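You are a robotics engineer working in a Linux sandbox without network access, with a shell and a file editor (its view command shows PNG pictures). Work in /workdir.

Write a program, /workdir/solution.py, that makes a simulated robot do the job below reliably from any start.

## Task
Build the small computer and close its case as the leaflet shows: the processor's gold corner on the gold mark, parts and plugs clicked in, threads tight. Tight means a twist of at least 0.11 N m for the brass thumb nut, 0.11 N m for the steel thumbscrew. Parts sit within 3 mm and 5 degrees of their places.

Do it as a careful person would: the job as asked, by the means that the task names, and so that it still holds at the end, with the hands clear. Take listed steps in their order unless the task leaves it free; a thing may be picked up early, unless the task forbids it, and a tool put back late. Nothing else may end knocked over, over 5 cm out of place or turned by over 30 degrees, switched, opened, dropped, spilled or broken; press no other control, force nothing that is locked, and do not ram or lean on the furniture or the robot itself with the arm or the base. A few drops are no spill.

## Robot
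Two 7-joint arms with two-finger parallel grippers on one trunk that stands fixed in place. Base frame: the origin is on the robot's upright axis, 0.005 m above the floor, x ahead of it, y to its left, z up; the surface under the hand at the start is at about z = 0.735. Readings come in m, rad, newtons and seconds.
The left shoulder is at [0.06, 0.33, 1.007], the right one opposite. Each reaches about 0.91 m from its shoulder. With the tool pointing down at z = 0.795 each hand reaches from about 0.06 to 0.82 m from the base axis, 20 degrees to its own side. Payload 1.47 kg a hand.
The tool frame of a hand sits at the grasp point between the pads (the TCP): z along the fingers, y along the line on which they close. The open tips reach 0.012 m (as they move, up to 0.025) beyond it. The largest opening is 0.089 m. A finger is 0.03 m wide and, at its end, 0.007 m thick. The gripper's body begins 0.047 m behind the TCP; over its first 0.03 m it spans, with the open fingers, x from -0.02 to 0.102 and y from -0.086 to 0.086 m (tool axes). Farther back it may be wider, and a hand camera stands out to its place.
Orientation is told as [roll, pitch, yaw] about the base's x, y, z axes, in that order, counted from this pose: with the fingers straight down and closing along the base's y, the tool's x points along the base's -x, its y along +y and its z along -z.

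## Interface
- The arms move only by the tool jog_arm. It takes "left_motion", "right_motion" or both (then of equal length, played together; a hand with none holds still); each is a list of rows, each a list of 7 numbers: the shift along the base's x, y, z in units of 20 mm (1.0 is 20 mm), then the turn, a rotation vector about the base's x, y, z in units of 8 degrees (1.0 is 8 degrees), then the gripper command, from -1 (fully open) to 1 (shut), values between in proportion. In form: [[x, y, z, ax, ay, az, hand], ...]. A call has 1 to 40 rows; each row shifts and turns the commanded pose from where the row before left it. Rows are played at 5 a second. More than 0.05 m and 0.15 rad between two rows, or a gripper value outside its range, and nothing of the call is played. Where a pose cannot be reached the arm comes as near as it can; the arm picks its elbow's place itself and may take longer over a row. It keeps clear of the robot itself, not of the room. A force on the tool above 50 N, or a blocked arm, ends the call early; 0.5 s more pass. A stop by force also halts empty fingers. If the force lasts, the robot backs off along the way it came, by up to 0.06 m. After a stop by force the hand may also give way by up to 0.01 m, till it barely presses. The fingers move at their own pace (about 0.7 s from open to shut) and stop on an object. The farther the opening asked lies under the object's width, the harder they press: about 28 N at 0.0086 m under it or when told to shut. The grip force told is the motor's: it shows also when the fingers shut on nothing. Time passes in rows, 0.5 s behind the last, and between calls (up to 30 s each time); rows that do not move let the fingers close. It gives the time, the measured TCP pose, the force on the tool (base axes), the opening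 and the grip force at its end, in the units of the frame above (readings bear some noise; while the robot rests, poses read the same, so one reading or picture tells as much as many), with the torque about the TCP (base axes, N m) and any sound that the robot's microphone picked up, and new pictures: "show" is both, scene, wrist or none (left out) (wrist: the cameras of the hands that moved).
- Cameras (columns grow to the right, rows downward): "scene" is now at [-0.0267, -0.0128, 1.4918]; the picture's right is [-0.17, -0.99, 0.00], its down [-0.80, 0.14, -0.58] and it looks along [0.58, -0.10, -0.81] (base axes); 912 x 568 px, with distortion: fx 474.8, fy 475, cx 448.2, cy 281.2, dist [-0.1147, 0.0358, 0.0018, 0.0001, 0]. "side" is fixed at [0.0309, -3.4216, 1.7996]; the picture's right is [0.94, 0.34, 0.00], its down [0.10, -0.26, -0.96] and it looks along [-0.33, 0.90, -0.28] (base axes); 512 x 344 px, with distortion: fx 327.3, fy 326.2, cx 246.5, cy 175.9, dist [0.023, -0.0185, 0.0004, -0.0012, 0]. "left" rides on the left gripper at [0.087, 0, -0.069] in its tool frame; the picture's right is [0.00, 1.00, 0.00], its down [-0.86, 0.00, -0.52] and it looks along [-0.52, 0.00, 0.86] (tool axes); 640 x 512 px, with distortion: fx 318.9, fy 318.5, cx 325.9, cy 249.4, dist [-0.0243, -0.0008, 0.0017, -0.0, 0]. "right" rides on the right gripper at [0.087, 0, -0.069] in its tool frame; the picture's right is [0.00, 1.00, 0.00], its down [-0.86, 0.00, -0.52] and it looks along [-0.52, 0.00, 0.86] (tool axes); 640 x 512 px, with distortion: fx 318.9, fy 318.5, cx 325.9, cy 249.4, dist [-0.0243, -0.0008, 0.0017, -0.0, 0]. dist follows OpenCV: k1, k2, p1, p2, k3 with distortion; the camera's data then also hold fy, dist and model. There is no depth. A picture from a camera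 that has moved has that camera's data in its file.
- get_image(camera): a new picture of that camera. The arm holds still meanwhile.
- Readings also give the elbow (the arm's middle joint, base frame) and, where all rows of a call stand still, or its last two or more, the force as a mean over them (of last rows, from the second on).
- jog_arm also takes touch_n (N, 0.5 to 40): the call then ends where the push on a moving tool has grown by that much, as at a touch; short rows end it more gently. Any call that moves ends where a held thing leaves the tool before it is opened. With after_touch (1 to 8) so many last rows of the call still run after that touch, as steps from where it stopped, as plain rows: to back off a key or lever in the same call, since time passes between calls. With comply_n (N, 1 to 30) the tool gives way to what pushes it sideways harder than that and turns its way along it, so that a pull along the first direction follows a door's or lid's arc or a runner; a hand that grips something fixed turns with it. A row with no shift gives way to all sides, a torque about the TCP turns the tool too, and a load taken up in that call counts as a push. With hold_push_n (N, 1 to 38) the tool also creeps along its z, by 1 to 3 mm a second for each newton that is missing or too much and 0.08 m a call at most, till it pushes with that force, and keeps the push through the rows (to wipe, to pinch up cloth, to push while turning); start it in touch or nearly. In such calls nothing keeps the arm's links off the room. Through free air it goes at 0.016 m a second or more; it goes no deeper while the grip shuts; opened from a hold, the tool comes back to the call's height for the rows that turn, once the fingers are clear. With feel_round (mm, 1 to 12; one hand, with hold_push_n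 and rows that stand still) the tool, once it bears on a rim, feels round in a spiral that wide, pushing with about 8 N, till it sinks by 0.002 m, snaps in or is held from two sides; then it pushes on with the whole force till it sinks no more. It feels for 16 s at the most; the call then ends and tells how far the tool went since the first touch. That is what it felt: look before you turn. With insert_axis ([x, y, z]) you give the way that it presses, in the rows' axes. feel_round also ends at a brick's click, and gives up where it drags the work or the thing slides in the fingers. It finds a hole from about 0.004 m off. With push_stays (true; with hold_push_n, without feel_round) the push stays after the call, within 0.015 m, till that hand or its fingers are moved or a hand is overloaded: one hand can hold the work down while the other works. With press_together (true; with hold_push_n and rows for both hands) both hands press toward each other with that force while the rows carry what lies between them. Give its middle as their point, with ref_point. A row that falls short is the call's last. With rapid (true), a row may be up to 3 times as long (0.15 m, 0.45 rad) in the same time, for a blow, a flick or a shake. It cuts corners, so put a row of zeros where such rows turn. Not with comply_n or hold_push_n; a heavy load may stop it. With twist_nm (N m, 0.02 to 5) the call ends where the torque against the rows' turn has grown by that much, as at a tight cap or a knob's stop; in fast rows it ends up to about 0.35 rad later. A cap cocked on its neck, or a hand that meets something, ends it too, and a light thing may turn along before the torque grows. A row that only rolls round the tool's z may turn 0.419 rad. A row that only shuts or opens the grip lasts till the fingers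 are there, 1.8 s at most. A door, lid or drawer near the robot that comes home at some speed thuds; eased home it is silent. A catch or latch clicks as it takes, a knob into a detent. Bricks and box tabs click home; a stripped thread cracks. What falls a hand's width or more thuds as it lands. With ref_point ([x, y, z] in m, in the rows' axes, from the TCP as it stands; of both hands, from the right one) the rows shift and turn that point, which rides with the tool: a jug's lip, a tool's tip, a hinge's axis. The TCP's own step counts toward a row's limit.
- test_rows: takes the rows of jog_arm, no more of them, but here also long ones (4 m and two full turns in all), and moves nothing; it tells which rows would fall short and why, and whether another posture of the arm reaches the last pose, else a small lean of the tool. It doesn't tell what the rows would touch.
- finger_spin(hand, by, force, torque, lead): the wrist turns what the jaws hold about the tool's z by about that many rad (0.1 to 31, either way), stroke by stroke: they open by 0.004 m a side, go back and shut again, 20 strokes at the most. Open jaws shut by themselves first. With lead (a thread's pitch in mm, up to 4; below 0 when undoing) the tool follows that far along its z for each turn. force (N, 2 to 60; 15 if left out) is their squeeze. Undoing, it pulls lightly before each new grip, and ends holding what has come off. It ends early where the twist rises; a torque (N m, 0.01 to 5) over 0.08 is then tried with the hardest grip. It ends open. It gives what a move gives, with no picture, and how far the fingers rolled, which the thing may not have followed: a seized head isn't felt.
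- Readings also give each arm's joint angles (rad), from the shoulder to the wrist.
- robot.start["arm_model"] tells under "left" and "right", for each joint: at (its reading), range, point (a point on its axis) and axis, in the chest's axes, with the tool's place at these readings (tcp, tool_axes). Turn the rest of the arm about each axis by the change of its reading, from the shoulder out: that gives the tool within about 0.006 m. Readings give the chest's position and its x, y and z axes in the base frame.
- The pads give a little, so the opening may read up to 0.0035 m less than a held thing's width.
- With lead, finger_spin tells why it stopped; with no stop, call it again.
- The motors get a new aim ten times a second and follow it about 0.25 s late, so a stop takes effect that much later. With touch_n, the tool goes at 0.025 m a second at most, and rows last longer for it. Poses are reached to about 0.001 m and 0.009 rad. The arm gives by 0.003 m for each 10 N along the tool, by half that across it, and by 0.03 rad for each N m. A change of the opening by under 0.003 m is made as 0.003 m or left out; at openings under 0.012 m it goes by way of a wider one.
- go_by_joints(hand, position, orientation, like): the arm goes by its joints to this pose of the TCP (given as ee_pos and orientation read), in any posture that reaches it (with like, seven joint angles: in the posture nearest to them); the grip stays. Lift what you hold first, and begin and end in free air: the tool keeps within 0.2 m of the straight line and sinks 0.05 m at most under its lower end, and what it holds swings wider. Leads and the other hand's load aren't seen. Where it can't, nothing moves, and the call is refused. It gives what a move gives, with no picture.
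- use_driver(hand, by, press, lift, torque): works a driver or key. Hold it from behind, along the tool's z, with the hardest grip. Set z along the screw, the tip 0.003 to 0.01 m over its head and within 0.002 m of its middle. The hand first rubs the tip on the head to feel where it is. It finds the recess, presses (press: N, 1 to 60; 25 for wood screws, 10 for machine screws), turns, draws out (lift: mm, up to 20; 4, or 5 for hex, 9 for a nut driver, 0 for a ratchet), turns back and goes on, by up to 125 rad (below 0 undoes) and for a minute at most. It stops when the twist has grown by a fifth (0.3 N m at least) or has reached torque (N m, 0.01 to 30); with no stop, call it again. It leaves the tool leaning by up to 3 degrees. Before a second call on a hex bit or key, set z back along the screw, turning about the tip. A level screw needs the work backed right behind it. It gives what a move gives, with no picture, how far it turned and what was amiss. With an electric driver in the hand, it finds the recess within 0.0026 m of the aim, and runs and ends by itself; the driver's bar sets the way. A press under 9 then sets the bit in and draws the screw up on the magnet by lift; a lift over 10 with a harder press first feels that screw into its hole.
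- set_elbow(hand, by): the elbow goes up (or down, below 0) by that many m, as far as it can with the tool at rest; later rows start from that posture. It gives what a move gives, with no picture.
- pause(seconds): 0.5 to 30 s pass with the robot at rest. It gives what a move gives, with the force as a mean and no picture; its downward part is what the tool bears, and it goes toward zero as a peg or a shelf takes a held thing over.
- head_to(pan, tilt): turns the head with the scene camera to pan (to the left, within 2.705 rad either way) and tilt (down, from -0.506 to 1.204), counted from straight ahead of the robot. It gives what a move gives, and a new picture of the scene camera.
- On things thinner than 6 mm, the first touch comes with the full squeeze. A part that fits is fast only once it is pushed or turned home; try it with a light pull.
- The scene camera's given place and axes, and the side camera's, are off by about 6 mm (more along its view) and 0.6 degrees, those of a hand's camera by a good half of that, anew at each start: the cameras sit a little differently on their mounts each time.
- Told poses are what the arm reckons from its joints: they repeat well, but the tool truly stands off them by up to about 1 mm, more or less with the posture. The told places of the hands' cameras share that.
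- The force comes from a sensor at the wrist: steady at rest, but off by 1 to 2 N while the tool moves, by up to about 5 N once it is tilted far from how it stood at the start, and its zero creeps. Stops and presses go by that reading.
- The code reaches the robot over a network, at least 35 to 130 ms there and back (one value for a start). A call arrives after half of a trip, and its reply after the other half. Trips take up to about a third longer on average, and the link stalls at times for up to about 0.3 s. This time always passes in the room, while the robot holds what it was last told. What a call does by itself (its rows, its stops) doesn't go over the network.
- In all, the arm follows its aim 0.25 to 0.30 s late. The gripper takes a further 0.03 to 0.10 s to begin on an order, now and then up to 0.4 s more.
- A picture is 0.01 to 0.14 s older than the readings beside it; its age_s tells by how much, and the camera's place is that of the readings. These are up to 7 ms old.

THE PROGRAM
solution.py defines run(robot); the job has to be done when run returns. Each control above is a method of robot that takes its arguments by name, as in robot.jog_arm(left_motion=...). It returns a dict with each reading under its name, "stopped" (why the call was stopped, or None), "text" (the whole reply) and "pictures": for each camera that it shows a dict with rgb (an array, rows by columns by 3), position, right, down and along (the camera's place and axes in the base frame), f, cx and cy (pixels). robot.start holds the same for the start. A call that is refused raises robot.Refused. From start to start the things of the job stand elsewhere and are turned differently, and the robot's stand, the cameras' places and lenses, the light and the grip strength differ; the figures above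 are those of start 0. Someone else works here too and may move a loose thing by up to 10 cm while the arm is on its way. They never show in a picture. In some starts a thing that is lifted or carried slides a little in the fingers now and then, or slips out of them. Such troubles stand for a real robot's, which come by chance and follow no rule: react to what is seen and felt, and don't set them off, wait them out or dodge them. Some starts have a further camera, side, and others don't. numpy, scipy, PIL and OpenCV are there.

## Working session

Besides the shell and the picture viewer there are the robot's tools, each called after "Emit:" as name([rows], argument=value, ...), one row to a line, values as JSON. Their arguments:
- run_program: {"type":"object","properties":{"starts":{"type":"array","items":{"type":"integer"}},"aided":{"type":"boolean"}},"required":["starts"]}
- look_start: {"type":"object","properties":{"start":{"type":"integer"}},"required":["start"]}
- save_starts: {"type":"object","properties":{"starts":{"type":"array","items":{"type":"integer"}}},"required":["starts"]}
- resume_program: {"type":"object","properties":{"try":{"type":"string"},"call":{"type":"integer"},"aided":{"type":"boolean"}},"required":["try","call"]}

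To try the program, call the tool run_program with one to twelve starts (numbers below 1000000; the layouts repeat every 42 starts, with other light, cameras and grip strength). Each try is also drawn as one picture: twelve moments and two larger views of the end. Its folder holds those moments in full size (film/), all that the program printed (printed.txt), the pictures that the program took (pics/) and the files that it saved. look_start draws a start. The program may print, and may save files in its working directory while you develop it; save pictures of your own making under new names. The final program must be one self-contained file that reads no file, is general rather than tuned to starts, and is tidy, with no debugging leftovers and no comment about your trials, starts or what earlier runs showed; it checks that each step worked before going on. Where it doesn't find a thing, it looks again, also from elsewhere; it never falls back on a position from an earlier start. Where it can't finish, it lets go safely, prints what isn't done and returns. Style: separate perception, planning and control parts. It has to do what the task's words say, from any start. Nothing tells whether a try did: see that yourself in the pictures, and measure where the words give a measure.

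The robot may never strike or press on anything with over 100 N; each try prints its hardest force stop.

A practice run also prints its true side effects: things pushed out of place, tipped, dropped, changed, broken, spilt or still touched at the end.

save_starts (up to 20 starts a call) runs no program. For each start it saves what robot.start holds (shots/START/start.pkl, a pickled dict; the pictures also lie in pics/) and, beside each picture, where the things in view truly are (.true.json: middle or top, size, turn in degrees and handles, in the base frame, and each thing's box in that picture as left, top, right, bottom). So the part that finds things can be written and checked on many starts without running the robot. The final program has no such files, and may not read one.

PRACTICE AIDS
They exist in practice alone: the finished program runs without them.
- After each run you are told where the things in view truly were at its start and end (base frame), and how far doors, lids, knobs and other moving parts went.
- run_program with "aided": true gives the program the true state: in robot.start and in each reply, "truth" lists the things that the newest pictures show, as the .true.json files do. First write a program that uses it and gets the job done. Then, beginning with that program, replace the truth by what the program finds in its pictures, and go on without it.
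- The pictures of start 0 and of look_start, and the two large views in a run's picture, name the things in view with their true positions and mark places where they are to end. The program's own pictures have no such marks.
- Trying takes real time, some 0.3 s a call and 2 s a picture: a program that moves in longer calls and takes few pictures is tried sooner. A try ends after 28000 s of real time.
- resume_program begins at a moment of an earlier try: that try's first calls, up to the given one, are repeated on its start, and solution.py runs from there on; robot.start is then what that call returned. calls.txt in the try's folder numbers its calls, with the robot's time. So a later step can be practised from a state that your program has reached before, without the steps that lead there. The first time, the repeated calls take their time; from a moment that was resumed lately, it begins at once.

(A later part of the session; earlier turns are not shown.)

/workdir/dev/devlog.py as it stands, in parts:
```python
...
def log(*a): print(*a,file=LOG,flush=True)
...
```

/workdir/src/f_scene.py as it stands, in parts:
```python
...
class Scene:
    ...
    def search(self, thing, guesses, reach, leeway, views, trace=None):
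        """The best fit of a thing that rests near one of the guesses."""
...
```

```bash
cd /workdir; cat dev/l.sh; n=$(grep -n "PART power" runs/032_start110/log.txt | head -1 | cut -d: -f1); sed -n "$((n+8)),\$p" runs/032_start110/log.txt | sed 's/  */ /g; s/q \[.*//' | cut -c1-150 | head -150
```

```text
#!/bin/bash
# l.sh run start from to [width]
sed -n "$3,$4p" /workdir/runs/$1_start$2/log.txt | sed 's/  */ /g; s/\[ /[/g; s/ \]/]/g; s/stopped in row [0-9]* ([a-z]* hand)://; s/touch_n/tn/' | cut -c1-${5:-150}
 #100 t=165.2 R go_ p [ 550.7 -239.3 912.8] err [ 0.6 -0.3 -0.2] F [ 0.2 -0.3 0. ] w 42.4 
 #101 t=166.5 R jog p [ 550.4 -239.4 862.7] err [ 0.2 -0.4 -0.2] F [0.1 0.1 0.1] w 42.4 
 follow power plug near 0.60 far 0.60 c 0.72 n 227 moved [-0.25 1.44 0.61 -0. -0.01 -0.1 ]
 #103 t=167.4 R jog p [ 550.9 -237.3 843.1] err [ 1. 0.3 -0.5] F [ 0.1 0.3 -0.2] w 42.4 
 #104 t=170.0 R jog {'touch_n': 6} p [ 549.8 -238.2 808.3] err [-0.1 -0.6 -0.3] F [0.5 0.1 0. ] w 42.4 
 #105 t=171.6 R jog p [ 549.8 -238.3 808.5] err [-0.1 -0.7 -0.1] F [ 0.3 -0.1 0.2] w 30.0 
 #106 t=173.6 R jog {'touch_n': 14} p [ 549.3 -238.4 818.3] err [-0.6 -0.8 -0.3] F [ 0.4 0.1 -1.4] w 30.0 
 follow power plug near 0.72 far 0.72 c 0.70 n 366 moved [-0. 0.44 -0.05 0.5 2.34 0.36]
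 hand over 0 cost 3.72 + 1.44 [ 517.4 -204.9 823.3 144.4 2.2 170.1] [ 488.6 -166.9 820.4 -125.1 0. 171.2]
 #108 t=176.6 R jog {'touch_n': 8} p [ 518.4 -206.8 823.6] err [ 1. -1.9 0.3] F [ 2.5 -3.2 -4.1] w 30.0 
 #109 t=177.8 L jog p [ 400. 339.5 1130. ] err [ 0. -0.5 0. ] F [ 0.1 -0.7 0.5] w 28.4 
 #110 t=180.2 L go_ p [494.4 138.5 905.1] err [ 0. -0.7 -0.8] F [ 0.8 -0.1 0. ] w 28.4 
 #111 t=182.6 L go_ p [ 484.1 -81.1 1039.3] err [ 0.4 -0.1 0.3] F [ 0. -0.9 -2. ] w 28.4 
 #112 t=183.9 L go_ p [483.7 -80.9 878.3] err [ 0. 0.1 -0.8] F [-0.2 -1. -1.9] w 28.4 
 #113 t=185.1 L jog p [ 473.8 -141.9 836. ] err [-0.1 0.1 -0.5] F [-0.1 -1.1 -1.9] w 28.4 
 follow power plug near 0.40 far 0.40 c 0.65 n 508 moved [ 0.28 -0.05 -0.18 0.03 0.8 -0.11]
 follow power plug near 0.24 far 0.65 c 0.51 n 158 moved [-4.41 -0.25 1.38 -0.13 1.04 2.29]
 #116 t=186.3 L jog p [ 473. -141.8 831.6] err [ 0.2 0.1 -0.7] F [-0.2 -0.9 -1.8] w 28.4 
 #117 t=188.8 L jog {'touch_n': 6} p [ 489.3 -169.1 815.8] err [ 0.2 -0.7 -0.5] F [-0.2 -0.8 -1.7] w 28.4 
 #118 t=190.1 L jog p [ 489.1 -169.3 816. ] err [ 0. -0.9 -0.3] F [-0.8 -1. -1.2] w 10.8 
 #119 t=191.5 R jog p [ 518.7 -206. 823.6] err [ 1.3 -1.1 0.3] F [ 0.5 -0.2 0.4] w 40.7 
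 #120 t=192.9 R jog p [ 503.2 -267.9 913. ] err [ 0.2 -0.5 0.3] F [ 1.1 -0.1 0.9] w 40.7 
 seat cost 0.05 open 28.5 [ 496.2 -133.6 791.7 179.9 -0.1 171.2]
 #121 t=194.3 R go_ p [ 503.1 -268. 993.2] err [ 0. -0.3 0.3] F [ 0.7 -0.5 0.5] w 40.7 
 #122 t=195.6 R go_ p [ 475.3 -347. 929.8] err [-0.2 -0.2 0.2] F [ 0.7 -0.4 0. ] w 40.7 
 #123 t=197.1 R go_ p [ 447.4 -402.1 1016.1] err [ 0.3 -0.1 0.2] F [ 0.3 -0.2 -0.3] w 40.7 
 #124 t=199.5 R go_ p [ 400.3 -430. 1130.6] err [0.3 0. 0.6] F [ 0. -0.3 -0.1] w 40.7 
 #125 t=200.8 L jog {'touch_n': 8} p [ 489.2 -168.4 819.1] err [ 0.6 -0.8 -0.8] F [-0.1 -1.2 -3. ] w 6.4 
 #126 t=202.1 R jog p [ 400.4 -430. 1130.5] err [0.4 0. 0.5] F [ 0. -0.1 -0.2] w 0.0 
 #127 t=204.4 R go_ p [ 583.7 -467.6 1232.4] err [0.6 0.4 0.3] F [-0.5 -0.6 2.1] w 0.0 
 #128 t=206.5 R go_ p [ 421.2 -231.4 993.3] err [-0.9 0.3 0. ] F [0.6 0.2 1. ] w 0.0 
 #129 t=207.7 R go_ p [ 422.1 -231.9 913.6] err [ 0. -0.2 0.3] F [ 1. -0.2 1.2] w 0.0 
 watch 
 anchor 0.56 1072 [-1.1 0.5 -1.67 0.14 -0.02 -0.06] 0.66 1527 [-2.99 0.8 -1.25 -0.06 0.05 0.13]
 follow power plug near 0.19 far 0.31 c 0.40 n 364 moved [ 7.73 -3.09 -3.18 0.26 3.45 -1.4 ]
 swung 0.28 [-10.23 1.98 21.22 -0.03 8.5 1.8 ]
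 #132 t=211.1 R go_ p [ 564.2 -490.2 1125.5] err [ 0. -0.4 0. ] F [-0.3 -0.2 1.7] w 0.0 
 #133 t=213.1 R go_ p [ 399.8 -429.9 1130.2] err [-0.2 0.1 0.2] F [0.3 0. 0.4] w 0.0 
 #134 t=215.2 L jog {'touch_n': 8} p [ 499.5 -148.1 825.5] err [ -3.1 -16.7 19.1] F [-2.6 -2.2 0.6] w 6.4 stopped in row 8 (left hand): TOUCH 
FAILED <run_path>.Failed: the left hand was stopped on its way
 #135 t=216.4 L jog {'touch_n': 14} p [ 500.5 -147.4 829.8] err [ 1. 0.6 -5.7] F [-0.5 -1.9 0.2] w 6.4 stopped in row 2 (left hand): TOUCH 
 #136 t=217.4 L jog p [ 500.7 -147.1 828.7] err [1.2 0.9 3.2] F [ 0.1 -0.2 3.8] w 6.4 
 #137 t=219.2 L jog p [ 500.5 -147.4 829.1] err [1. 0.6 3.6] F [-1. -1.8 -0.6] w 14.8 
 #138 t=222.3 L jog {'touch_n': 7} p [ 500.2 -126.6 876.1] err [-0.8 0.1 -0.1] F [-0.1 -0.4 -0.9] w 14.4 
FAILED <run_path>.Failed: the power plug is caught
 #139 t=223.9 L jog {'touch_n': 7} p [ 480.6 -123.1 879. ] err [-0.6 0.6 -0.2] F [-0.1 -0.1 -0.6] w 14.4 
 #140 t=228.3 L jog {'touch_n': 4} p [ 480.6 -123.5 968.8] err [-0.7 0.2 -0.4] F [-0.1 -0.2 -1. ] w 14.4 
 #141 t=231.7 L go_ p [ 399.7 340.6 1130.4] err [-0.3 0.6 0.4] F [ 0.5 -0.3 0. ] w 14.4 
 #142 t=233.1 R go_ p [ 383.4 -380. 1088.1] err [ 0.5 -0.1 0.3] F [-0.3 0. 0.6] w 0.0 
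 #144 t=235.3 R go_ p [ 517.4 -232.5 1086.9] err [-0.9 -0.9 -0.3] F [0.3 0. 0.5] w 0.0 
 #146 t=236.6 R go_ p [ 516.6 -79.5 1088.9] err [-0.8 0.5 0.3] F [-0.3 0.2 0.6] w 0.0 
 #148 t=238.8 R go_ p [ 384.9 68.6 1088.4] err [ 0.9 -0.8 -0.4] F [0.4 0. 0.3] w 0.0 
 trace [([491, -203], 0.65)]
 #150 t=245.1 R go_ p [ 514.8 53. 1191.2] err [ 0.5 0.5 -0.1] F [ 1.1 -0.7 1.6] w 0.0 
 #151 t=249.0 R go_ p [ 408.4 -264. 950.2] err [-0.3 0.2 -0.4] F [0.1 0.4 0.3] w 0.0 
 #153 t=251.2 R go_ p [ 408.4 -138.4 950. ] err [-0.3 0.9 -0.6] F [0.1 0. 1. ] w 0.0 {'UNLIKE': [0.15, 0.0, -0.15, 0.0, -0.01, 0.0, 0.01]} 
 #155 t=252.5 R go_ p [ 502.7 -202.1 950.2] err [ 0.3 -0.4 -0.4] F [-0.2 -0.1 0.5] w 0.0 
 swept [([505, -205], 0.27), ([493, -204], 0.2)]
search power plug (0.64 s0.46 c0.71 p0.52 n478 [ 507. -205. 786.]) (0.44 s0.31 c0.65 p0.69 n457 [ 492. -204. 786.])
 swept [([505, -204], 0.42), ([505, -204], 0.38), ([498, -197], 0.24), ([504, -205], 0.24)]
search power plug (0.79 s0.53 c0.74 p0.60 n472 [ 507. -204. 788.]) (0.71 s0.50 c0.74 p0.55 n479 [ 506. -204. 791.])
 settle power plug 0.36 0.60 [ 0.51 0.42 -0.71 0.06 -2.65 -1.44] [ 1.55 6.21 1.78 -1.92 -0.68 1.12]
FAILED <run_path>.Failed: the fingers have no room to take the power plug
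 #157 t=260.4 R go_ p [ 607.4 -293.5 1210.2] err [ 0.1 -0.1 0.4] F [0.7 0. 2.4] w 0.0 
 #158 t=262.8 R go_ p [ 382.2 -379.8 1087.5] err [-0.7 0.1 -0.3] F [ 0.3 -0.1 0.8] w 0.0 
 #160 t=265.0 R go_ p [ 518. -231.9 1087. ] err [-0.3 -0.3 -0.2] F [0.3 0. 0.8] w 0.0 
 #162 t=266.4 R go_ p [ 517.4 -79.8 1088.6] err [-0. 0.2 -0. ] F [0.1 0. 1. ] w 0.0 
 #164 t=268.6 R go_ p [ 384.6 68.5 1088.8] err [ 0.6 -0.9 -0. ] F [-0.1 -0.1 0.7] w 0.0 
 trace [([491, -203], 0.65)]
 #166 t=274.8 R go_ p [ 513.4 52.8 1192.9] err [-0.7 0.5 -0.1] F [ 1. -0.6 1.9] w 0.0 
 #167 t=277.6 R go_ p [ 408.5 -264.1 950.3] err [-0.2 0.1 -0.3] F [0.3 0. 0.9] w 0.0 
 #169 t=279.8 R go_ p [ 408.7 -139.4 950.8] err [ 0. -0.1 0.2] F [ 0.2 -0.1 0.3] w 0.0 {'UNLIKE': [0.19, -0.0, -0.2, -0.0, 0.01, 0.0, -0.01]} 
 #171 t=281.1 R go_ p [ 502.6 -201.6 951. ] err [0.2 0.1 0.4] F [0.1 0.1 0.8] w 0.0 
 swept [([506, -204], 0.3), ([492, -204], 0.2)]
search power plug (0.53 s0.45 c0.71 p0.54 n508 [ 506. -205. 786.]) (0.39 s0.27 c0.66 p0.70 n484 [ 495. -204. 793.])
 swept [([505, -204], 0.42), ([505, -204], 0.41), ([506, -206], 0.34), ([505, -205], 0.33)]
search power plug (0.60 s0.49 c0.74 p0.54 n483 [ 507. -204. 790.]) (0.56 s0.44 c0.74 p0.63 n475 [ 506. -204. 790.]) (0.50 s0.41 c0.71 p0.61 n500 [ 507
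 settle power plug 0.45 0.46 [-0.15 0. 0.05 -0. 0.01 -0. ] [-0.15 -0.04 0.04 0.11 0.07 0.41]
 pick right 10 cost 9.13 width 52.0 open 69.9 [ 506.6 -193.3 804.5 -178.2 0. -94.9]
 #173 t=288.0 R jog p [ 502.3 -201.5 950.9] err [-0.1 0.2 0.3] F [0. 0. 0.7] w 70.0 
 #174 t=291.3 R go_ p [ 667.4 -161.6 1035.7] err [-0.5 1. -0.2] F [ 0.7 -0.5 1.5] w 70.0 
 #175 t=294.6 R go_ p [ 505.4 -193.1 899.7] err [0.5 0. 0.2] F [ 0.5 -0.5 0.1] w 70.0 
 #176 t=295.6 R jog p [ 504.7 -193.2 859.7] err [-0.2 -0.1 0.2] F [-0.3 0.1 0.4] w 70.0 
 follow power plug near 0.28 far 0.35 c 0.67 n 207 moved [ 1.19 4.48 0.08 0.06 -0.4 -1.45]
 #178 t=296.7 R jog p [ 504.6 -193.3 899.6] err [-0.3 -0.2 0.1] F [0.3 0. 0. ] w 70.0 
 #179 t=298.3 R jog p [ 504.7 -193.3 899.5] err [-0.2 -0.2 -0. ] F [ 0.3 -0.1 0. ] w 0.0 
 #180 t=301.4 R go_ p [ 382.2 -380. 1088.2] err [-0.7 -0.1 0.4] F [-0.1 -0.1 0.8] w 0.0 
 #182 t=303.7 R go_ p [ 518.4 -232.2 1087.1] err [ 0.1 -0.6 -0.1] F [-0.1 -0.2 0.7] w 0.0 
 #184 t=305.1 R go_ p [ 517.5 -80.2 1088.1] err [ 0.1 -0.2 -0.5] F [ 0.1 -0.1 0.8] w 0.0 
 #186 t=307.3 R go_ p [ 385.3 68.9 1088.3] err [ 1.3 -0.5 -0.5] F [0.2 0. 0.9] w 0.0 
 trace [([491, -203], 0.64)]
 #188 t=313.7 R go_ p [ 513.8 53.3 1192.6] err [-0.4 0.5 -0.2] F [ 1.2 -0.6 1.4] w 0.0 
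 #189 t=317.2 R go_ p [ 409.2 -263.8 950.7] err [0.5 0.4 0.1] F [0.1 0. 0.7] w 0.0 
 #191 t=319.4 R go_ p [ 408.9 -138.4 950.4] err [ 0.2 0.9 -0.2] F [ 0. -0.3 0.4] w 0.0 
 #193 t=321.4 R go_ p [ 502. -201.2 951. ] err [-0.4 0.5 0.4] F [-0.3 -0.2 0.4] w 0.0 
 swept [([506, -206], 0.27), ([492, -195], 0.19)]
search power plug (0.53 s0.45 c0.72 p0.54 n489 [ 506. -205. 788.]) (0.27 s0.22 c0.55 p0.57 n480 [ 492. -197. 788.])
 swept [([491, -204], 0.26), ([503, -206], 0.24), ([491, -195], 0.21), ([490, -204], 0.21)]
search power plug (0.68 s0.56 c0.72 p0.57 n528 [ 505. -205. 795.]) (0.64 s0.52 c0.75 p0.57 n489 [ 507. -204. 790.]) (0.54 s0.45 c0.72 p0.54 n493 [ 506
 settle power plug 0.55 0.57 [ 0. 0. 0.01 0. 0.01 -0.01] [-0. -0.04 0.06 0.2 -0.02 0.06]
 pick right 10 cost 5.85 width 52.0 open 69.9 [ 505.3 -202.1 813.6 179.8 -14. -94.9]
 #195 t=331.8 R jog p [ 501.9 -201.2 950.9] err [-0.5 0.5 0.3] F [-0.2 0. 0.4] w 70.0 
 #196 t=336.1 R go_ p [ 672.5 -94.5 1054.2] err [0.5 0.1 0.1] F [ 0.6 -0.5 1.7] w 70.0 
 #197 t=339.5 R go_ p [ 506.9 -189.4 906.6] err [ 0.3 -0.6 -0.4] F [-0.3 -0.3 0.3] w 70.0 
 #198 t=340.7 R jog p [ 506.8 -189.4 866.5] err [ 0.2 -0.6 -0.5] F [0. 0. 0.2] w 70.0 
 follow power plug near 0.66 far 0.67 c 0.71 n 201 moved [ 1. 0.89 -0.4 -0.07 -0.13 0.02]
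 #200 t=341.6 R jog p [ 508. -193.1 847.7] err [ 1. -0.4 0.5] F [ 0. -0.1 0.4] w 70.0 
 #201 t=344.2 R jog {'touch_n': 6} p [ 506.1 -201.2 813.1] err [-0.2 -0. -0.1] F [ 0.2 -0.6 0.1] w 70.0 
 #202 t=346.0 R jog p [ 506. -201.1 813.4] err [-0.3 0.1 0.2] F [ 0.1 -0.2 0.1] w 51.9 
 #203 t=347.2 R jog {'touch_n': 14} p [ 505.7 -201. 822.2] err [-0.6 0.2 -1. ] F [ 0. 0.2 -2.3] w 51.9 
 follow power plug near 0.51 far 0.63 c 0.61 n 243 moved [-1.05 0.47 0.17 1.45 5.71 1.5 ]
 #205 t=349.2 R jog {'touch_n': 8} p [ 490.2 -185.8 827.9] err [ 0.5 -0.8 -0.2] F [ 2.4 -2.3 -5. ] w 51.9 
 set aside [ 490.2 -185.8 827.9 178.5 -3.6 -97.9]
 #206 t=351.5 R jog {'touch_n': 2.5} p [ 490.8 -185.8 819. ] err [ 1.1 -0.8 240.9] F [ 1.9 -2.1 -3. ] w 51.9 stopped in row 9 (right hand): TOUCH 
 #207 t=352.5 R jog p [ 489.8 -185. 818.1] err [-1. 0.8 -0.9] F [ 0.2 -0.1 0.1] w 65.9 
 #208 t=355.5 R jog {'touch_n': 7} p [ 491.5 -181.1 873.1] err [-1.1 1.6 -0.8] F [ 0. -0.4 -0.2] w 65.9 
 #209 t=357.1 R jog {'touch_n': 7} p [ 471.6 -178.3 875.9] err [-1.2 1.3 -1. ] F [ 0. -0.4 -0.3] w 65.9 
 #210 t=361.6 R jog {'touch_n': 4} p [ 471.5 -178.7 966.3] err [-1.3 0.9 -0.6] F [ 0. -0.3 -0.3] w 65.9 
 #211 t=362.9 R jog p [ 471.5 -178.7 966.2] err [-1.3 0.9 -0.7] F [-0.2 -0.4 -0.2] w 0.0 
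 #212 t=366.3 R go_ p [ 382.6 -380.1 1088. ] err [-0.3 -0.2 0.2] F [ 0. -0.5 0. ] w 0.0 
 #214 t=368.6 R go_ p [ 518.2 -232.7 1087.2] err [-0.1 -1.1 -0. ] F [ 0.1 -0.1 0.4] w 0.0 
 #216 t=369.9 R go_ p [ 516.7 -80.9 1088.4] err [-0.7 -0.9 -0.2] F [-0.3 -0.3 0.1] w 0.0 
 #218 t=372.0 R go_ p [ 384. 68.6 1089.1] err [ 0. -0.8 0.3] F [ 0.5 -0.2 0.6] w 0.0 
 trace [([488, -203], 0.69)]
 #220 t=377.4 R go_ p [ 513.2 52.1 1191.9] err [ 0.8 -0.7 -0.2] F [ 0.9 -0.4 2.1] w 0.0 
 #221 t=380.9 R go_ p [ 406.1 -263.8 950.3] err [ 0.4 0.4 -0.3] F [-0.1 0. 0.7] w 0.0 
 #223 t=383.1 R go_ p [ 405.7 -139.9 950.8] err [ 0. -0.7 0.2] F [ 0. -0.2 0.5] w 0.0 
 #225 t=386.7 R go_ p [ 499.6 -201.4 950.6] err [0.2 0.3 0. ] F [-0.4 0.3 0.7] w 0.0 
 swept [([499, -203], 0.24), ([501, -201], 0.21)]
search power plug (0.48 s0.33 c0.69 p0.69 n492 [ 499. -204. 792.]) (0.48 s0.35 c0.66 p0.59 n498 [ 501. -207. 796.])
 swept [([499, -204], 0.41), ([499, -204], 0.37), ([499, -203], 0.36), ([500, -204], 0.36)]
search power plug (0.82 s0.57 c0.69 p0.64 n533 [ 499. -205. 799.]) (0.80 s0.56 c0.69 p0.63 n532 [ 499. -205. 799.]) (0.62 s0.42 c0.69 p0.70 n518 [ 500
 settle power plug 0.42 0.41 [ 0.13 0.04 0.13 -0.02 -0.09 0.05] [ 0.1 -0.15 0.17 -1.23 0.28 0.93]
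 pick right 5 cost 5.45 width 10.6 open 19.4 [ 494.4 -184.1 812.7 122.5 1.1 10.4]
 #227 t=391.4 R jog p [ 499.6 -201.4 950.5] err [ 0.2 0.3 -0.1] F [-0.4 0.4 0.7] w 18.8 
 #228 t=394.8 R go_ p [ 601.5 78. 1070.4] err [-0.1 0.2 -0.5] F [ 0.8 -0.5 1. ] w 18.8 
 #229 t=397.4 R go_ p [ 486.9 -138.9 902. ] err [ 0.2 -0.5 -0.3] F [-0.9 -0.5 0.6] w 18.8 
 #230 t=398.6 R jog p [ 487. -138.7 841.7] err [ 0.3 -0.3 -0.6] F [-0.6 -0.4 1.4] w 18.8 
 follow power plug near 0.55 far 0.50 c 0.50 n 92 moved [ 0.81 0.42 -1.04 -0.31 -0.26 -0.48]
 #232 t=399.5 R jog p [ 475.1 -160.5 828.7] err [-0.2 -0.1 0.4] F [-0.6 -0.4 1.4] w 18.8 
 #233 t=402.1 R jog {'touch_n': 6} p [ 495.1 -183.7 811.5] err [-0.3 -0.1 -0. ] F [-0.4 -0.1 0.7] w 18.8 
 #234 t=403.1 R jog p [ 495. -183.7 811. ] err [-0.4 -0.1 -0.5] F [-0.7 -0.2 2.2] w 11.2 
 #235 t=404.3 R jog {'touch_n': 14} p [ 494.4 -184.1 820.7] err [-1. -0.5 -0.8] F [-0.3 -0.1 -1. ] w 11.2 
 seat cost 1.22 open 28.5 [ 488.6 -132.1 794.6 -179.9 -21.9 -8.9]
 #236 t=406.3 R jog {'touch_n': 8} p [ 481.6 -165.7 821.1] err [ 0.2 -1.9 -0.5] F [ 1.9 -2.4 -2.3] w 11.2 
 #237 t=407.3 L jog p [ 400.4 339.5 1129.9] err [ 0.4 -0.5 -0.1] F [0.3 0.3 0.2] w 0.0 
 #238 t=410.3 L go_ p [ 536.1 -109.9 1001.3] err [-0.4 -0.9 0.3] F [-0.3 0.7 -0.5] w 0.0 
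 watch 
 anchor 0.66 947 [-0.16 0.63 -0.45 0.23 0.11 0.16] 0.63 488 [ 0.02 0.17 -0.25 -0.03 0.07 0.07]
 follow power plug near 0.54 far 0.54 c 0.42 n 206 moved [ 0.46 0.26 -0.01 -0.09 0.48 0.25]
```

```bash
cd /workdir; for s in 95 107 88; do n=$(grep -n "PART power" runs/032_start$s/log.txt | head -1 | cut -d: -f1); echo == $s; sed -n "$n,\$p" runs/032_start$s/log.txt | grep -v "^ *#\|anchor\|watch" | sed 's/  */ /g' | cut -c1-130 | head -42; done; ls runs/032_start95/f_*power* runs/032_start107/f_*power*
```

```text
== 95
PART power plug cpu 11
 pick right 6 cost 6.14 width 29.3 open 42.0 [ 624.9 -155. 810. -180. -0. 172.3]
 follow power plug near 0.60 far 0.60 c 0.76 n 230 moved [-0.72 0.67 -0.25 -0. 0.01 -0.23]
 follow power plug near 0.62 far 0.64 c 0.82 n 371 moved [-0.13 0.19 0.31 1.74 3. -0.04]
 hand over 5 cost 3.97 + 1.22 [ 591.4 -121.7 825.2 143.3 2.4 170.5] [555.9 -81.3 823.8 123. -12.3 10.4]
 follow power plug near 0.48 far 0.46 c 0.60 n 461 moved [ 0.49 0.31 -0.3 -0.22 -1.86 -0.08]
 follow power plug near 0.57 far 0.59 c 0.40 n 98 moved [ 0.33 0.98 -0.17 0.02 -0.14 0.94]
 seat cost 0.05 open 28.5 [562. -49.8 796.8 180. -21.5 -7.7]
 follow power plug near 0.47 far 0.55 c 0.51 n 233 moved [-1.39 0.72 6.47 1.56 0.01 1.61]
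FAKE SLIDE (-4, 0, 1.7547963249992156)
 over seat [ 4.18 -0.89 14.53 -0.12 0.3 -0.26]
 over seat [ 0.03 -0.97 15.63 -0.15 0.46 -0.32]
 down? [ 0.41 -0.98 -1.85 0.24 0.02 -0.46]
 pressed 7 [0. 0.3 6.4] [-0.1 0.03 -0.1 ] sank -0.1 over floor 0.3 False
 pressed 12 [-0.4 0. 12.7] [-0.06 0.11 -0.08] sank 0.1 over floor 0.2 False
 pressed 17 [ 1. -0.7 16. ] [-0.11 0.11 -0.09] sank -0.0 over floor 0.2 False
 pressed 22 [ 0. -0.1 22.4] [-0.01 0.17 -0.07] sank 0.2 over floor -0.0 False
 wiggled 0.6 [-0.36 -0.24 -1.86 -0.03 0.07 -0.22] [ 0. 0.08 -0.07]
 pressed 7 [-0.4 0.1 7. ] [-0.13 0.09 -0.1 ] sank -0.0 over floor 0.2 False
 pressed 12 [ 0.5 0.3 11.5] [-0.09 0.03 -0.09] sank -0.0 over floor 0.2 False
 pressed 17 [ 0. -0.1 18.2] [-0.09 0.15 -0.09] sank 0.1 over floor 0.1 False
 pressed 22 [ 0. -0.7 20.5] [-0.07 0.12 -0.07] sank -0.0 over floor 0.1 False
 wiggled 1.2 [-0.68 0.06 -2.4 0.23 0.19 -0.23] [-0.07 0.1 -0.11]
 FELT power plug [-0.73 -0.05 -2.42 0.23 0.24 -0.63]
 pressed 7 [0.2 0.6 6.2] [-0.11 0.03 -0.1 ] sank -0.1 over floor 6.1 False
 pressed 12 [ 0.6 0.2 12. ] [-0.09 0.01 -0.09] sank 0.1 over floor 6.0 False
 pressed 17 [ 0.1 -0.1 16.8] [-0.08 0.08 -0.09] sank -0.1 over floor 6.1 False
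 pressed 22 [-0.4 -0.6 22.5] [-0.03 0.17 -0.07] sank 0.1 over floor 6.0 False
 pressed 27 [ 2.2 -0.6 25.2] [-0.06 0.15 -0.09] sank 0.2 over floor 5.8 False
 pressed 32 [ 4.4 -1.9 28.6] [-0.12 0.12 -0.09] sank 1.5 over floor 4.3 False
 pressed 32 [ 2.8 -1.7 28.4] [-0.09 0.08 -0.07] sank 1.1 over floor 3.2 False
 pressed 37 [ 3.1 -1.3 33.8] [-0.18 -0.3 -0.08] sank 1.9 over floor 1.3 False
 pressed 37 [-0.1 0. 36.6] [-0.1 -0.25 -0.13] sank 0.0 over floor 1.3 False
 pressed 42 [ 1.2 -0.5 41.1] [-0.11 -0.23 -0.25] sank 0.1 over floor 1.2 False
FAILED <run_path>.Failed: the power plug did not click in
 seat cost 0.05 open 28.5 [558.5 -48.3 794.2 178.2 -22. -7.4]
 follow power plug near 0.58 far 0.48 c 0.42 n 205 moved [-0.69 0.15 -0.89 -0.1 -7.64 -0.18]
 over seat [-0.31 -0.74 17.32 -0.1 0.27 -0.13]
 down? [ 0.51 -0.14 8.19 0.05 -0.02 -0.05]
 wiggled 0.6 [ 0.39 -0.06 7.72 0.25 -0.13 -0.16] [-0.05 -0.15 -0.11]
 pressed 7 [ 1.6 -0.2 4.8] [-0.12 -0.15 -0.11] sank 1.0 over floor 8.9 False
 pressed 12 [ 1.9 -1.9 9.3] [-0.16 -0.21 -0.07] sank 0.9 over floor 8.0 False
== 107
PART power plug cpu 13
 pick right 6 cost 7.89 width 29.3 open 42.0 [ 577.3 -121.4 809.7 180. 0. -177.3]
 follow power plug near 0.66 far 0.65 c 0.68 n 221 moved [ 0.45 0.28 0.12 -0.01 0.01 -0.54]
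 follow power plug near 0.70 far 0.71 c 0.62 n 297 moved [-0.23 -0.08 -0.16 0.44 2.19 -0.13]
 hand over 5 cost 5.40 + 2.43 [ 538.2 -94.3 825.6 144.5 1.9 -178.8] [496.1 -61.4 823.6 123.1 -12.3 20.8]
 follow power plug near 0.63 far 0.63 c 0.52 n 391 moved [-0.11 1.11 0.15 0.34 -1.97 -0.14]
 follow power plug near 0.70 far 0.70 c 0.44 n 95 moved [ 0.09 0.3 -0.4 -0.15 -0.07 0.54]
 seat cost 1.41 open 16.8 [ 496.3 -29.3 796.7 -180. -21.5 2.6]
 follow power plug near 0.50 far 0.55 c 0.55 n 313 moved [-1.56 0.3 0.28 -2.58 0.24 -1.21]
 over seat [-0.87 0.22 17.08 0.32 0.03 -0.3 ]
 down? [-0.43 -2.5 8.11 -0.06 -0.19 -0.33]
 wiggled 0.6 [-0.02 1.78 6.57 0.11 0.04 0.13] [-0.03 -0.21 -0.12]
 down? [-0.46 2.98 6.87 0.11 0.04 0.02]
 pressed 7 [-0.7 -0.6 6.1] [ 0. -0.18 -0.11] sank 0.2 over floor 8.7 False
 pressed 12 [ 3. -2.1 10.8] [-0.04 -0.11 -0.09] sank 0.3 over floor 8.4 False
 pressed 17 [-3.5 0.8 18.5] [ 0.09 -0.51 -0.05] sank 0.1 over floor 8.3 False
 pressed 22 [ 2.1 -0.2 21.6] [ 0.03 -0.14 0.02] sank 0.2 over floor 8.1 False
 wiggled 1.2 [0.63 0.71 6.57 0.21 0.04 0.06] [ 0.04 -0.17 -0.07]
 pressed 7 [-0.3 0.8 5.6] [ 0.06 -0.21 -0.07] sank 0.5 over floor 8.7 False
 pressed 12 [ 0.1 -0.2 10.9] [ 0.03 -0.46 -0.12] sank 0.3 over floor 8.4 False
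 pressed 17 [-0.3 0.3 17. ] [ 0.07 -0.6 -0.09] sank 0.2 over floor 8.2 False
 pressed 22 [ 1.1 -0.6 22.8] [ 0.09 -0.24 -0.05] sank 0.2 over floor 8.0 False
 wiggled 1.8 [-0.11 1.76 6.45 0.22 0.15 0.17] [ 0.05 -0.14 -0.05]
 pressed 7 [0.2 0.5 6.5] [ 0.06 -0.26 -0.08] sank 0.2 over floor 8.4 False
 pressed 12 [-1.5 0.8 12.4] [ 0.09 -0.39 -0.06] sank 0.2 over floor 8.2 False
 pressed 17 [ 1. -0.8 16. ] [ 0.06 -0.63 -0.12] sank -0.1 over floor 8.3 False
 pressed 22 [-1.9 1.1 22.9] [ 0.14 -0.74 -0.05] sank 0.2 over floor 8.1 False
 wiggled 2.6 [-0.08 -2.04 6.67 -0.43 0.05 0.04] [-0.19 -0.17 -0.13]
 pressed 7 [ 0.6 -0.7 4.8] [-0.02 -0.16 -0.08] sank 0.7 over floor 8.5 False
 pressed 12 [ 1.6 0.2 10.9] [-0.02 -0.22 -0.08] sank 1.1 over floor 7.4 False
 pressed 17 [ 0.6 -0.9 16.4] [-0.08 -0.27 -0.09] sank 0.5 over floor 6.9 False
 pressed 22 [-0.6 -0.2 20.3] [-0.02 -0.28 -0.07] sank 1.0 over floor 5.9 False
 FELT power plug [-0.11 -2.19 3.91 -0.7 -0.17 -0.3 ]
 pressed 7 [ 1.4 -0.6 7.5] [-0.05 -0.03 -0.09] sank 0.0 over floor 6.0 False
 pressed 12 [ 0.4 0. 10. ] [ 0.01 -0.21 -0.19] sank -0.0 over floor 6.0 False
 pressed 17 [-0.1 0.2 17.1] [ 0. -0.29 -0.03] sank 0.1 over floor 5.9 False
 pressed 22 [ 0.4 -0.3 21.5] [ 0. -0.31 -0.08] sank 0.1 over floor 5.8 False
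 pressed 27 [ 0.3 0.4 26.8] [ 0.05 -0.36 -0.08] sank 0.8 over floor 5.0 False
 pressed 32 [ 0.2 -0.6 25.8] [-0.03 -0.53 -0.06] sank 3.6 over floor 1.4 True
 follow power plug near 0.60 far 0.65 c 0.58 n 197 moved [-0.17 -1.32 -0.52 -0.86 0. -0.37]
 RESULT power plug [-0.25 -1.59 -0.52 -0.86 0.04 -0.37]
END cpu 17.708254889
== 88
PART power plug cpu 6
 pick right 6 cost 7.89 width 29.3 open 42.0 [ 689.4 -96.5 818.2 -180. 0. -165.6]
 follow power plug near 0.54 far 0.54 c 0.92 n 231 moved [ 1.74 0.68 0.03 0. 0. -0.22]
 follow power plug near 0.63 far 0.65 c 0.92 n 356 moved [-0.13 0.91 -0.02 2.06 2.55 -0.48]
 hand over 0 cost 5.21 + 1.78 [ 645.7 -78.8 832.9 142.9 1.9 -167.6] [ 604.3 -54.5 830.5 -125. 0. -165.6]
FAILED <run_path>.Failed: the left arm has no free way
 follow power plug near 0.50 far 0.53 c 0.89 n 354 moved [ 0.34 -0.15 -0.29 -0.15 0.25 -0.06]
 hand over 0 cost 6.19 + 3.79 [ 645.9 -78.4 832.8 143.1 2.1 -167.8] [ 604.3 -54.5 830.5 -125. 0. -165.6]
 follow power plug near 0.57 far 0.56 c 0.76 n 446 moved [ 0.28 0.29 -1.98 -1.33 -3.1 -0.16]
 follow power plug near 0.81 far 0.81 c 0.64 n 135 moved [-0.38 0.6 -0.04 -0.1 -0.44 0.24]
 seat cost 2.40 open 16.8 [ 597.8 -21. 802.4 -180. 0.2 -165.6]
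 follow power plug near 0.61 far 0.61 c 0.61 n 405 moved [-0.76 -0.32 1.27 0.13 0. 0.35]
 over seat [-0.29 -0.36 19.06 0.46 -0.12 0. ]
 down? [ 0.22 -2. 9.96 -0.05 -0.13 -0.29]
 wiggled 0.6 [ 0.02 -0.05 8.56 -0.45 -0.07 -0. ] [-0.13 -0.23 -0.06]
 down? [-0.57 0.49 9.26 -0.45 -0.07 -0.23]
 pressed 7 [ 0.1 -0.1 4.5] [-0.05 -0.24 -0.09] sank 2.1 over floor 9.2 False
 pressed 7 [-0.4 -0.5 6.6] [-0.04 -0.18 -0.13] sank 0.2 over floor 9.0 False
 pressed 12 [ 1. -0.4 11.1] [-0.08 -0.08 -0.12] sank 0.0 over floor 9.0 False
 pressed 17 [ 0.5 0.1 17.3] [ 0. -0.11 -0.18] sank 0.0 over floor 9.0 False
 pressed 22 [ 2.1 -0.8 20. ] [-0.05 -0.02 -0.18] sank 0.3 over floor 8.7 False
 wiggled 1.2 [ 0.06 -0.18 7.56 -0.11 -0.13 0.4 ] [-0.09 -0.17 -0.09]
 pressed 7 [ 1.4 -0.1 5.3] [-0.06 -0.2 -0.07] sank 1.0 over floor 9.2 False
 pressed 12 [ 0.9 -0.9 9.6] [-0.09 -0.21 -0.1 ] sank 0.7 over floor 8.5 False
 pressed 17 [ 0.3 -0.4 16.7] [ 0. -0.25 -0.07] sank 0.7 over floor 7.8 False
 pressed 22 [-0.5 0.3 21.7] [ 0.06 -0.34 -0.07] sank 0.3 over floor 7.5 False
 FELT power plug [ 0.08 -0.27 6.48 -0.05 -0.36 0.8 ]
 pressed 7 [-1.1 1. 7.1] [-0.01 -0.12 -0.08] sank 0.0 over floor 6.0 False
 pressed 12 [ 0.8 -0.4 10.4] [-0.07 -0.26 -0.05] sank 0.2 over floor 5.8 False
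 pressed 17 [ 1. -1.6 16.1] [-0.03 -0.36 -0.05] sank 0.4 over floor 5.4 False
 pressed 22 [-0.7 0.7 21.9] [-0.01 -0.27 -0.11] sank 0.1 over floor 5.3 False
 pressed 27 [-0.9 1.1 28.1] [ 0.01 -0.24 -0.31] sank 0.2 over floor 5.1 False
 pressed 32 [ 6. -3.4 23. ] [-0.13 -0.32 -0.27] sank 4.9 over floor 0.2 True
 follow power plug near 0.60 far 0.63 c 0.64 n 199 moved [ 0.5 -1.45 -0.38 4.97 0.81 0.09]
 RESULT power plug [ 0.27 0.09 -0.31 5.01 -0.43 0.08]
END cpu 10.007661665
runs/032_start107/f_124_power-plug.pkl
runs/032_start107/f_129_power-plug.pkl
runs/032_start107/f_135_power-plug.pkl
runs/032_start107/f_148_power-plug.pkl
runs/032_start107/f_196_power-plug.pkl
runs/032_start95/f_077_power-plug.pkl
runs/032_start95/f_082_power-plug.pkl
runs/032_start95/f_089_power-plug.pkl
runs/032_start95/f_104_power-plug.pkl
runs/032_start95/f_152_power-plug.pkl
runs/032_start95/f_187_power-plug.pkl
```

```bash
cd /workdir; ls runs/032_start88/f_*power* runs/032_start100/f_*power* | sed 's/.*f_//' | tr '\n' ' '; OMP_NUM_THREADS=1 python3 dev/fits.py 032_start95 104 152 032_start107 148 size=380 cols=4 pad=30
```

```text
061_power-plug.pkl 083_power-plug.pkl 088_power-plug.pkl 096_power-plug.pkl 110_power-plug.pkl 142_power-plug.pkl 137_power-plug.pkl 142_power-plug.pkl 146_power-plug.pkl 153_power-plug.pkl 165_power-plug.pkl 209_power-plug.pkl 
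```

View /tmp/m.png

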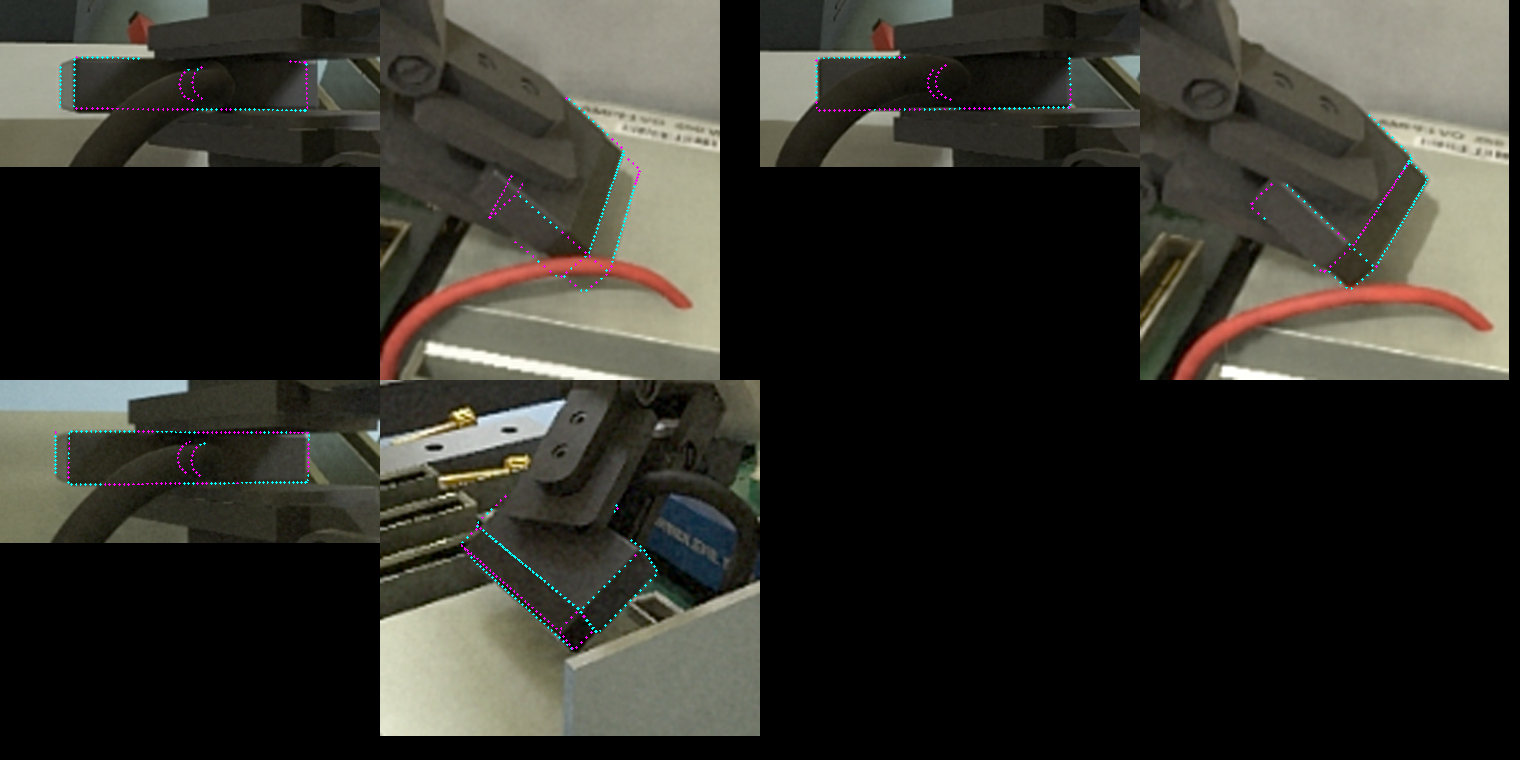

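```bash
cd /workdir; cat > dev/t_plugs4.py <<'E'
import glob,re,sys,numpy as np
name=sys.argv[1]; np.set_printoptions(precision=1,suppress=True); A=[]
num=lambda s:np.array([float(x) for x in s.split()])
for f in sorted(glob.glob('/workdir/runs/0[23][0-9]*/log.txt')):
    if not any('/'+r in f for r in sys.argv[2:]): continue
    L=[re.sub(r'\s+',' ',l).replace('[ ','[').replace(' ]',']') for l in open(f)]
    try: a=next(i for i,l in enumerate(L) if l.startswith('PART '+name))
    except StopIteration: continue
    P=None; w=0
    for i,l in enumerate(L[a+1:],a+1):
        if l.startswith('PART') and name not in l or P is not None and ('FAILED' in l or 'FAKE' in l): break
        if l.startswith(' seat cost'): P=num(re.search(r'\[(.*)\]',l).group(1))
        if 'wiggled' in l: w=l.split()[1]
        if 'FELT' in l: felt=num(re.search(r'\[(.*)\]',l).group(1)); pf=p
        m=re.search(r' p \[(.*?)\]',l)
        if m: p=num(m.group(1))
        if P is not None and 'snap' in l:
            j=next(j for j in range(i+1,i+9) if ' p [' in L[j]); p=num(re.search(r' p \[(.*?)\]',L[j]).group(1))
            y=np.radians((P[5]+90)%180-90); R=np.array([[np.cos(y),np.sin(y),0],[-np.sin(y),np.cos(y),0],[0,0,1]])
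            e=R@(p-P[:3]); e2=felt[:3]+R@(p-pf); A.append([*e,*e2])
            print(f.split('/')[-2].replace('_start',':'),'lean %d yaw %d'%(P[4],P[5]),'before',e,'after',e2,'wig',w); break
A=np.array(A); print(np.median(A,0),np.median(abs(A-np.median(A,0)),0)*1.5)
E
python3 dev/t_plugs4.py "power plug" 025 027 031;  python3 dev/t_plugs4.py "power plug" 032
```

```text
025:66 lean 21 yaw -167 before [ 0.1  0.7 -0.4] after [-0.4  0.4  0.3] wig 1.2
025:67 lean -21 yaw -16 before [-0.1 -0.2  0.1] after [ 0.3  0.  -0.1] wig 1.2
025:68 lean 0 yaw 171 before [-1.2  0.4 -0.2] after [-0.  -0.4  0.1] wig 1.2
025:69 lean 21 yaw 175 before [-0.6 -0.4 -2.4] after [ 1.5 -1.2 -2.6] wig 1.2
025:71 lean -21 yaw 6 before [1.8 1.7 5. ] after [ 0.1  0.5 -0.3] wig 1.2
025:72 lean 21 yaw 178 before [ 3.2  0.1 -2.8] after [ 0.5  0.3 -0.1] wig 1.2
025:73 lean 0 yaw 172 before [ 1.2 -0.1 -1.5] after [ 0.   0.  -0.1] wig 1.2
025:85 lean 0 yaw 170 before [ 0.2 -0.4 -1.4] after [ 0.7 -0.4 -1.6] wig 1.2
025:86 lean -21 yaw 6 before [-1.5  0.6  1.4] after [1.  0.2 1.3] wig 1.2
025:87 lean 21 yaw -174 before [ 1.5 -0.1 -2.8] after [ 1.1  0.1 -0.7] wig 1.2
027:89 lean -21 yaw -7 before [-0.8  1.1  2. ] after [ 72.  -45.5 -12.1] wig 0.6
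027:90 lean 0 yaw 168 before [-0.7 -0.1  0.6] after [-0.5 -0.1  0.2] wig 1.2
027:91 lean 0 yaw -172 before [-0.3 -0.6 -0.7] after [-0.2 -0.1 -0.6] wig 1.2
027:92 lean -21 yaw -14 before [-0.3  1.4  1.4] after [-0.3  0.3  0.9] wig 1.2
027:93 lean -22 yaw 10 before [-0.4  0.2  1.1] after [-0.4 -0.1  0.3] wig 1.2
027:94 lean 0 yaw -168 before [-0.2 -0.5  0.3] after [40.9 30.4 16.6] wig 0.6
027:95 lean 0 yaw 172 before [0.  0.5 1.1] after [ 0.3 -0.2  0.1] wig 1.2
027:96 lean 0 yaw 170 before [-0.7  0.3 -0.9] after [-0.6  0.1 -0.9] wig 1.2
027:97 lean -21 yaw 12 before [-0.7  0.2  0.4] after [0.7 0.3 0.3] wig 1.2
027:98 lean -21 yaw -14 before [-3.8  1.9  0.6] after [1.  0.4 0.5] wig 1.2
027:99 lean 0 yaw -170 before [ 0.1 -0.2 -0.8] after [0.1 0.2 0. ] wig 1.2
031:100 lean 21 yaw 172 before [-5.6  0.4 -0.3] after [-0.9 -0.7 -0.3] wig 1.2
031:101 lean 21 yaw -178 before [-0.1 -0.2 -0.4] after [ 0.1  0.2 -0.5] wig 1.2
031:102 lean 0 yaw 171 before [ 0.4 -0.4 -1.7] after [-0.3 -0.6 -1.2] wig 1.2
031:103 lean 21 yaw 180 before [-1.8  0.2  0.3] after [-0.4 -0.7  0.1] wig 1.2
031:104 lean 0 yaw -177 before [ 0.2  0.6 -0.4] after [ 0.1  0.3 -0. ] wig 1.2
031:106 lean 0 yaw 167 before [-0.8  0.4  0.5] after [ 0.2  0.4 -0.6] wig 1.2
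031:108 lean -21 yaw 11 before [0.3 1.  1.4] after [ 0.2 -0.5 -0.5] wig 1.2
031:109 lean 0 yaw 176 before [-1.2  0.3  0.3] after [-0.4 -0.1  0.8] wig 1.2
031:110 lean 0 yaw 171 before [ 0.5 -0.1 -0.4] after [-0.5 -0.  -0.2] wig 1.2
031:111 lean 0 yaw 175 before [ 0.  -0.3 -1.1] after [-0.3 -0.8  0.1] wig 1.2
[-0.2  0.2 -0.2  0.1  0.  -0.1] [0.7 0.6 1.2 0.7 0.5 0.6]
032:100 lean 0 yaw 172 before [-0.1 -0.  -0.8] after [-0.3 -0.5  0.9] wig 1.8
032:105 lean 0 yaw -167 before [0.3 0.1 0.9] after [-0.2 -0.5  1.1] wig 1.2
032:107 lean -21 yaw 2 before [ 0.3 -1.5  0.1] after [-0.4 -1.8 -0.7] wig 2.6
032:86 lean -21 yaw 6 before [-0.1  1.2  1. ] after [-0.4  0.4 -0.2] wig 1.2
032:88 lean 0 yaw -165 before [-0.9 -1.   1.9] after [-0.1 -0.2  0.7] wig 1.2
[-0.1 -0.   0.9 -0.3 -0.5  0.7] [0.6 1.5 1.2 0.1 0.4 0.7]
```

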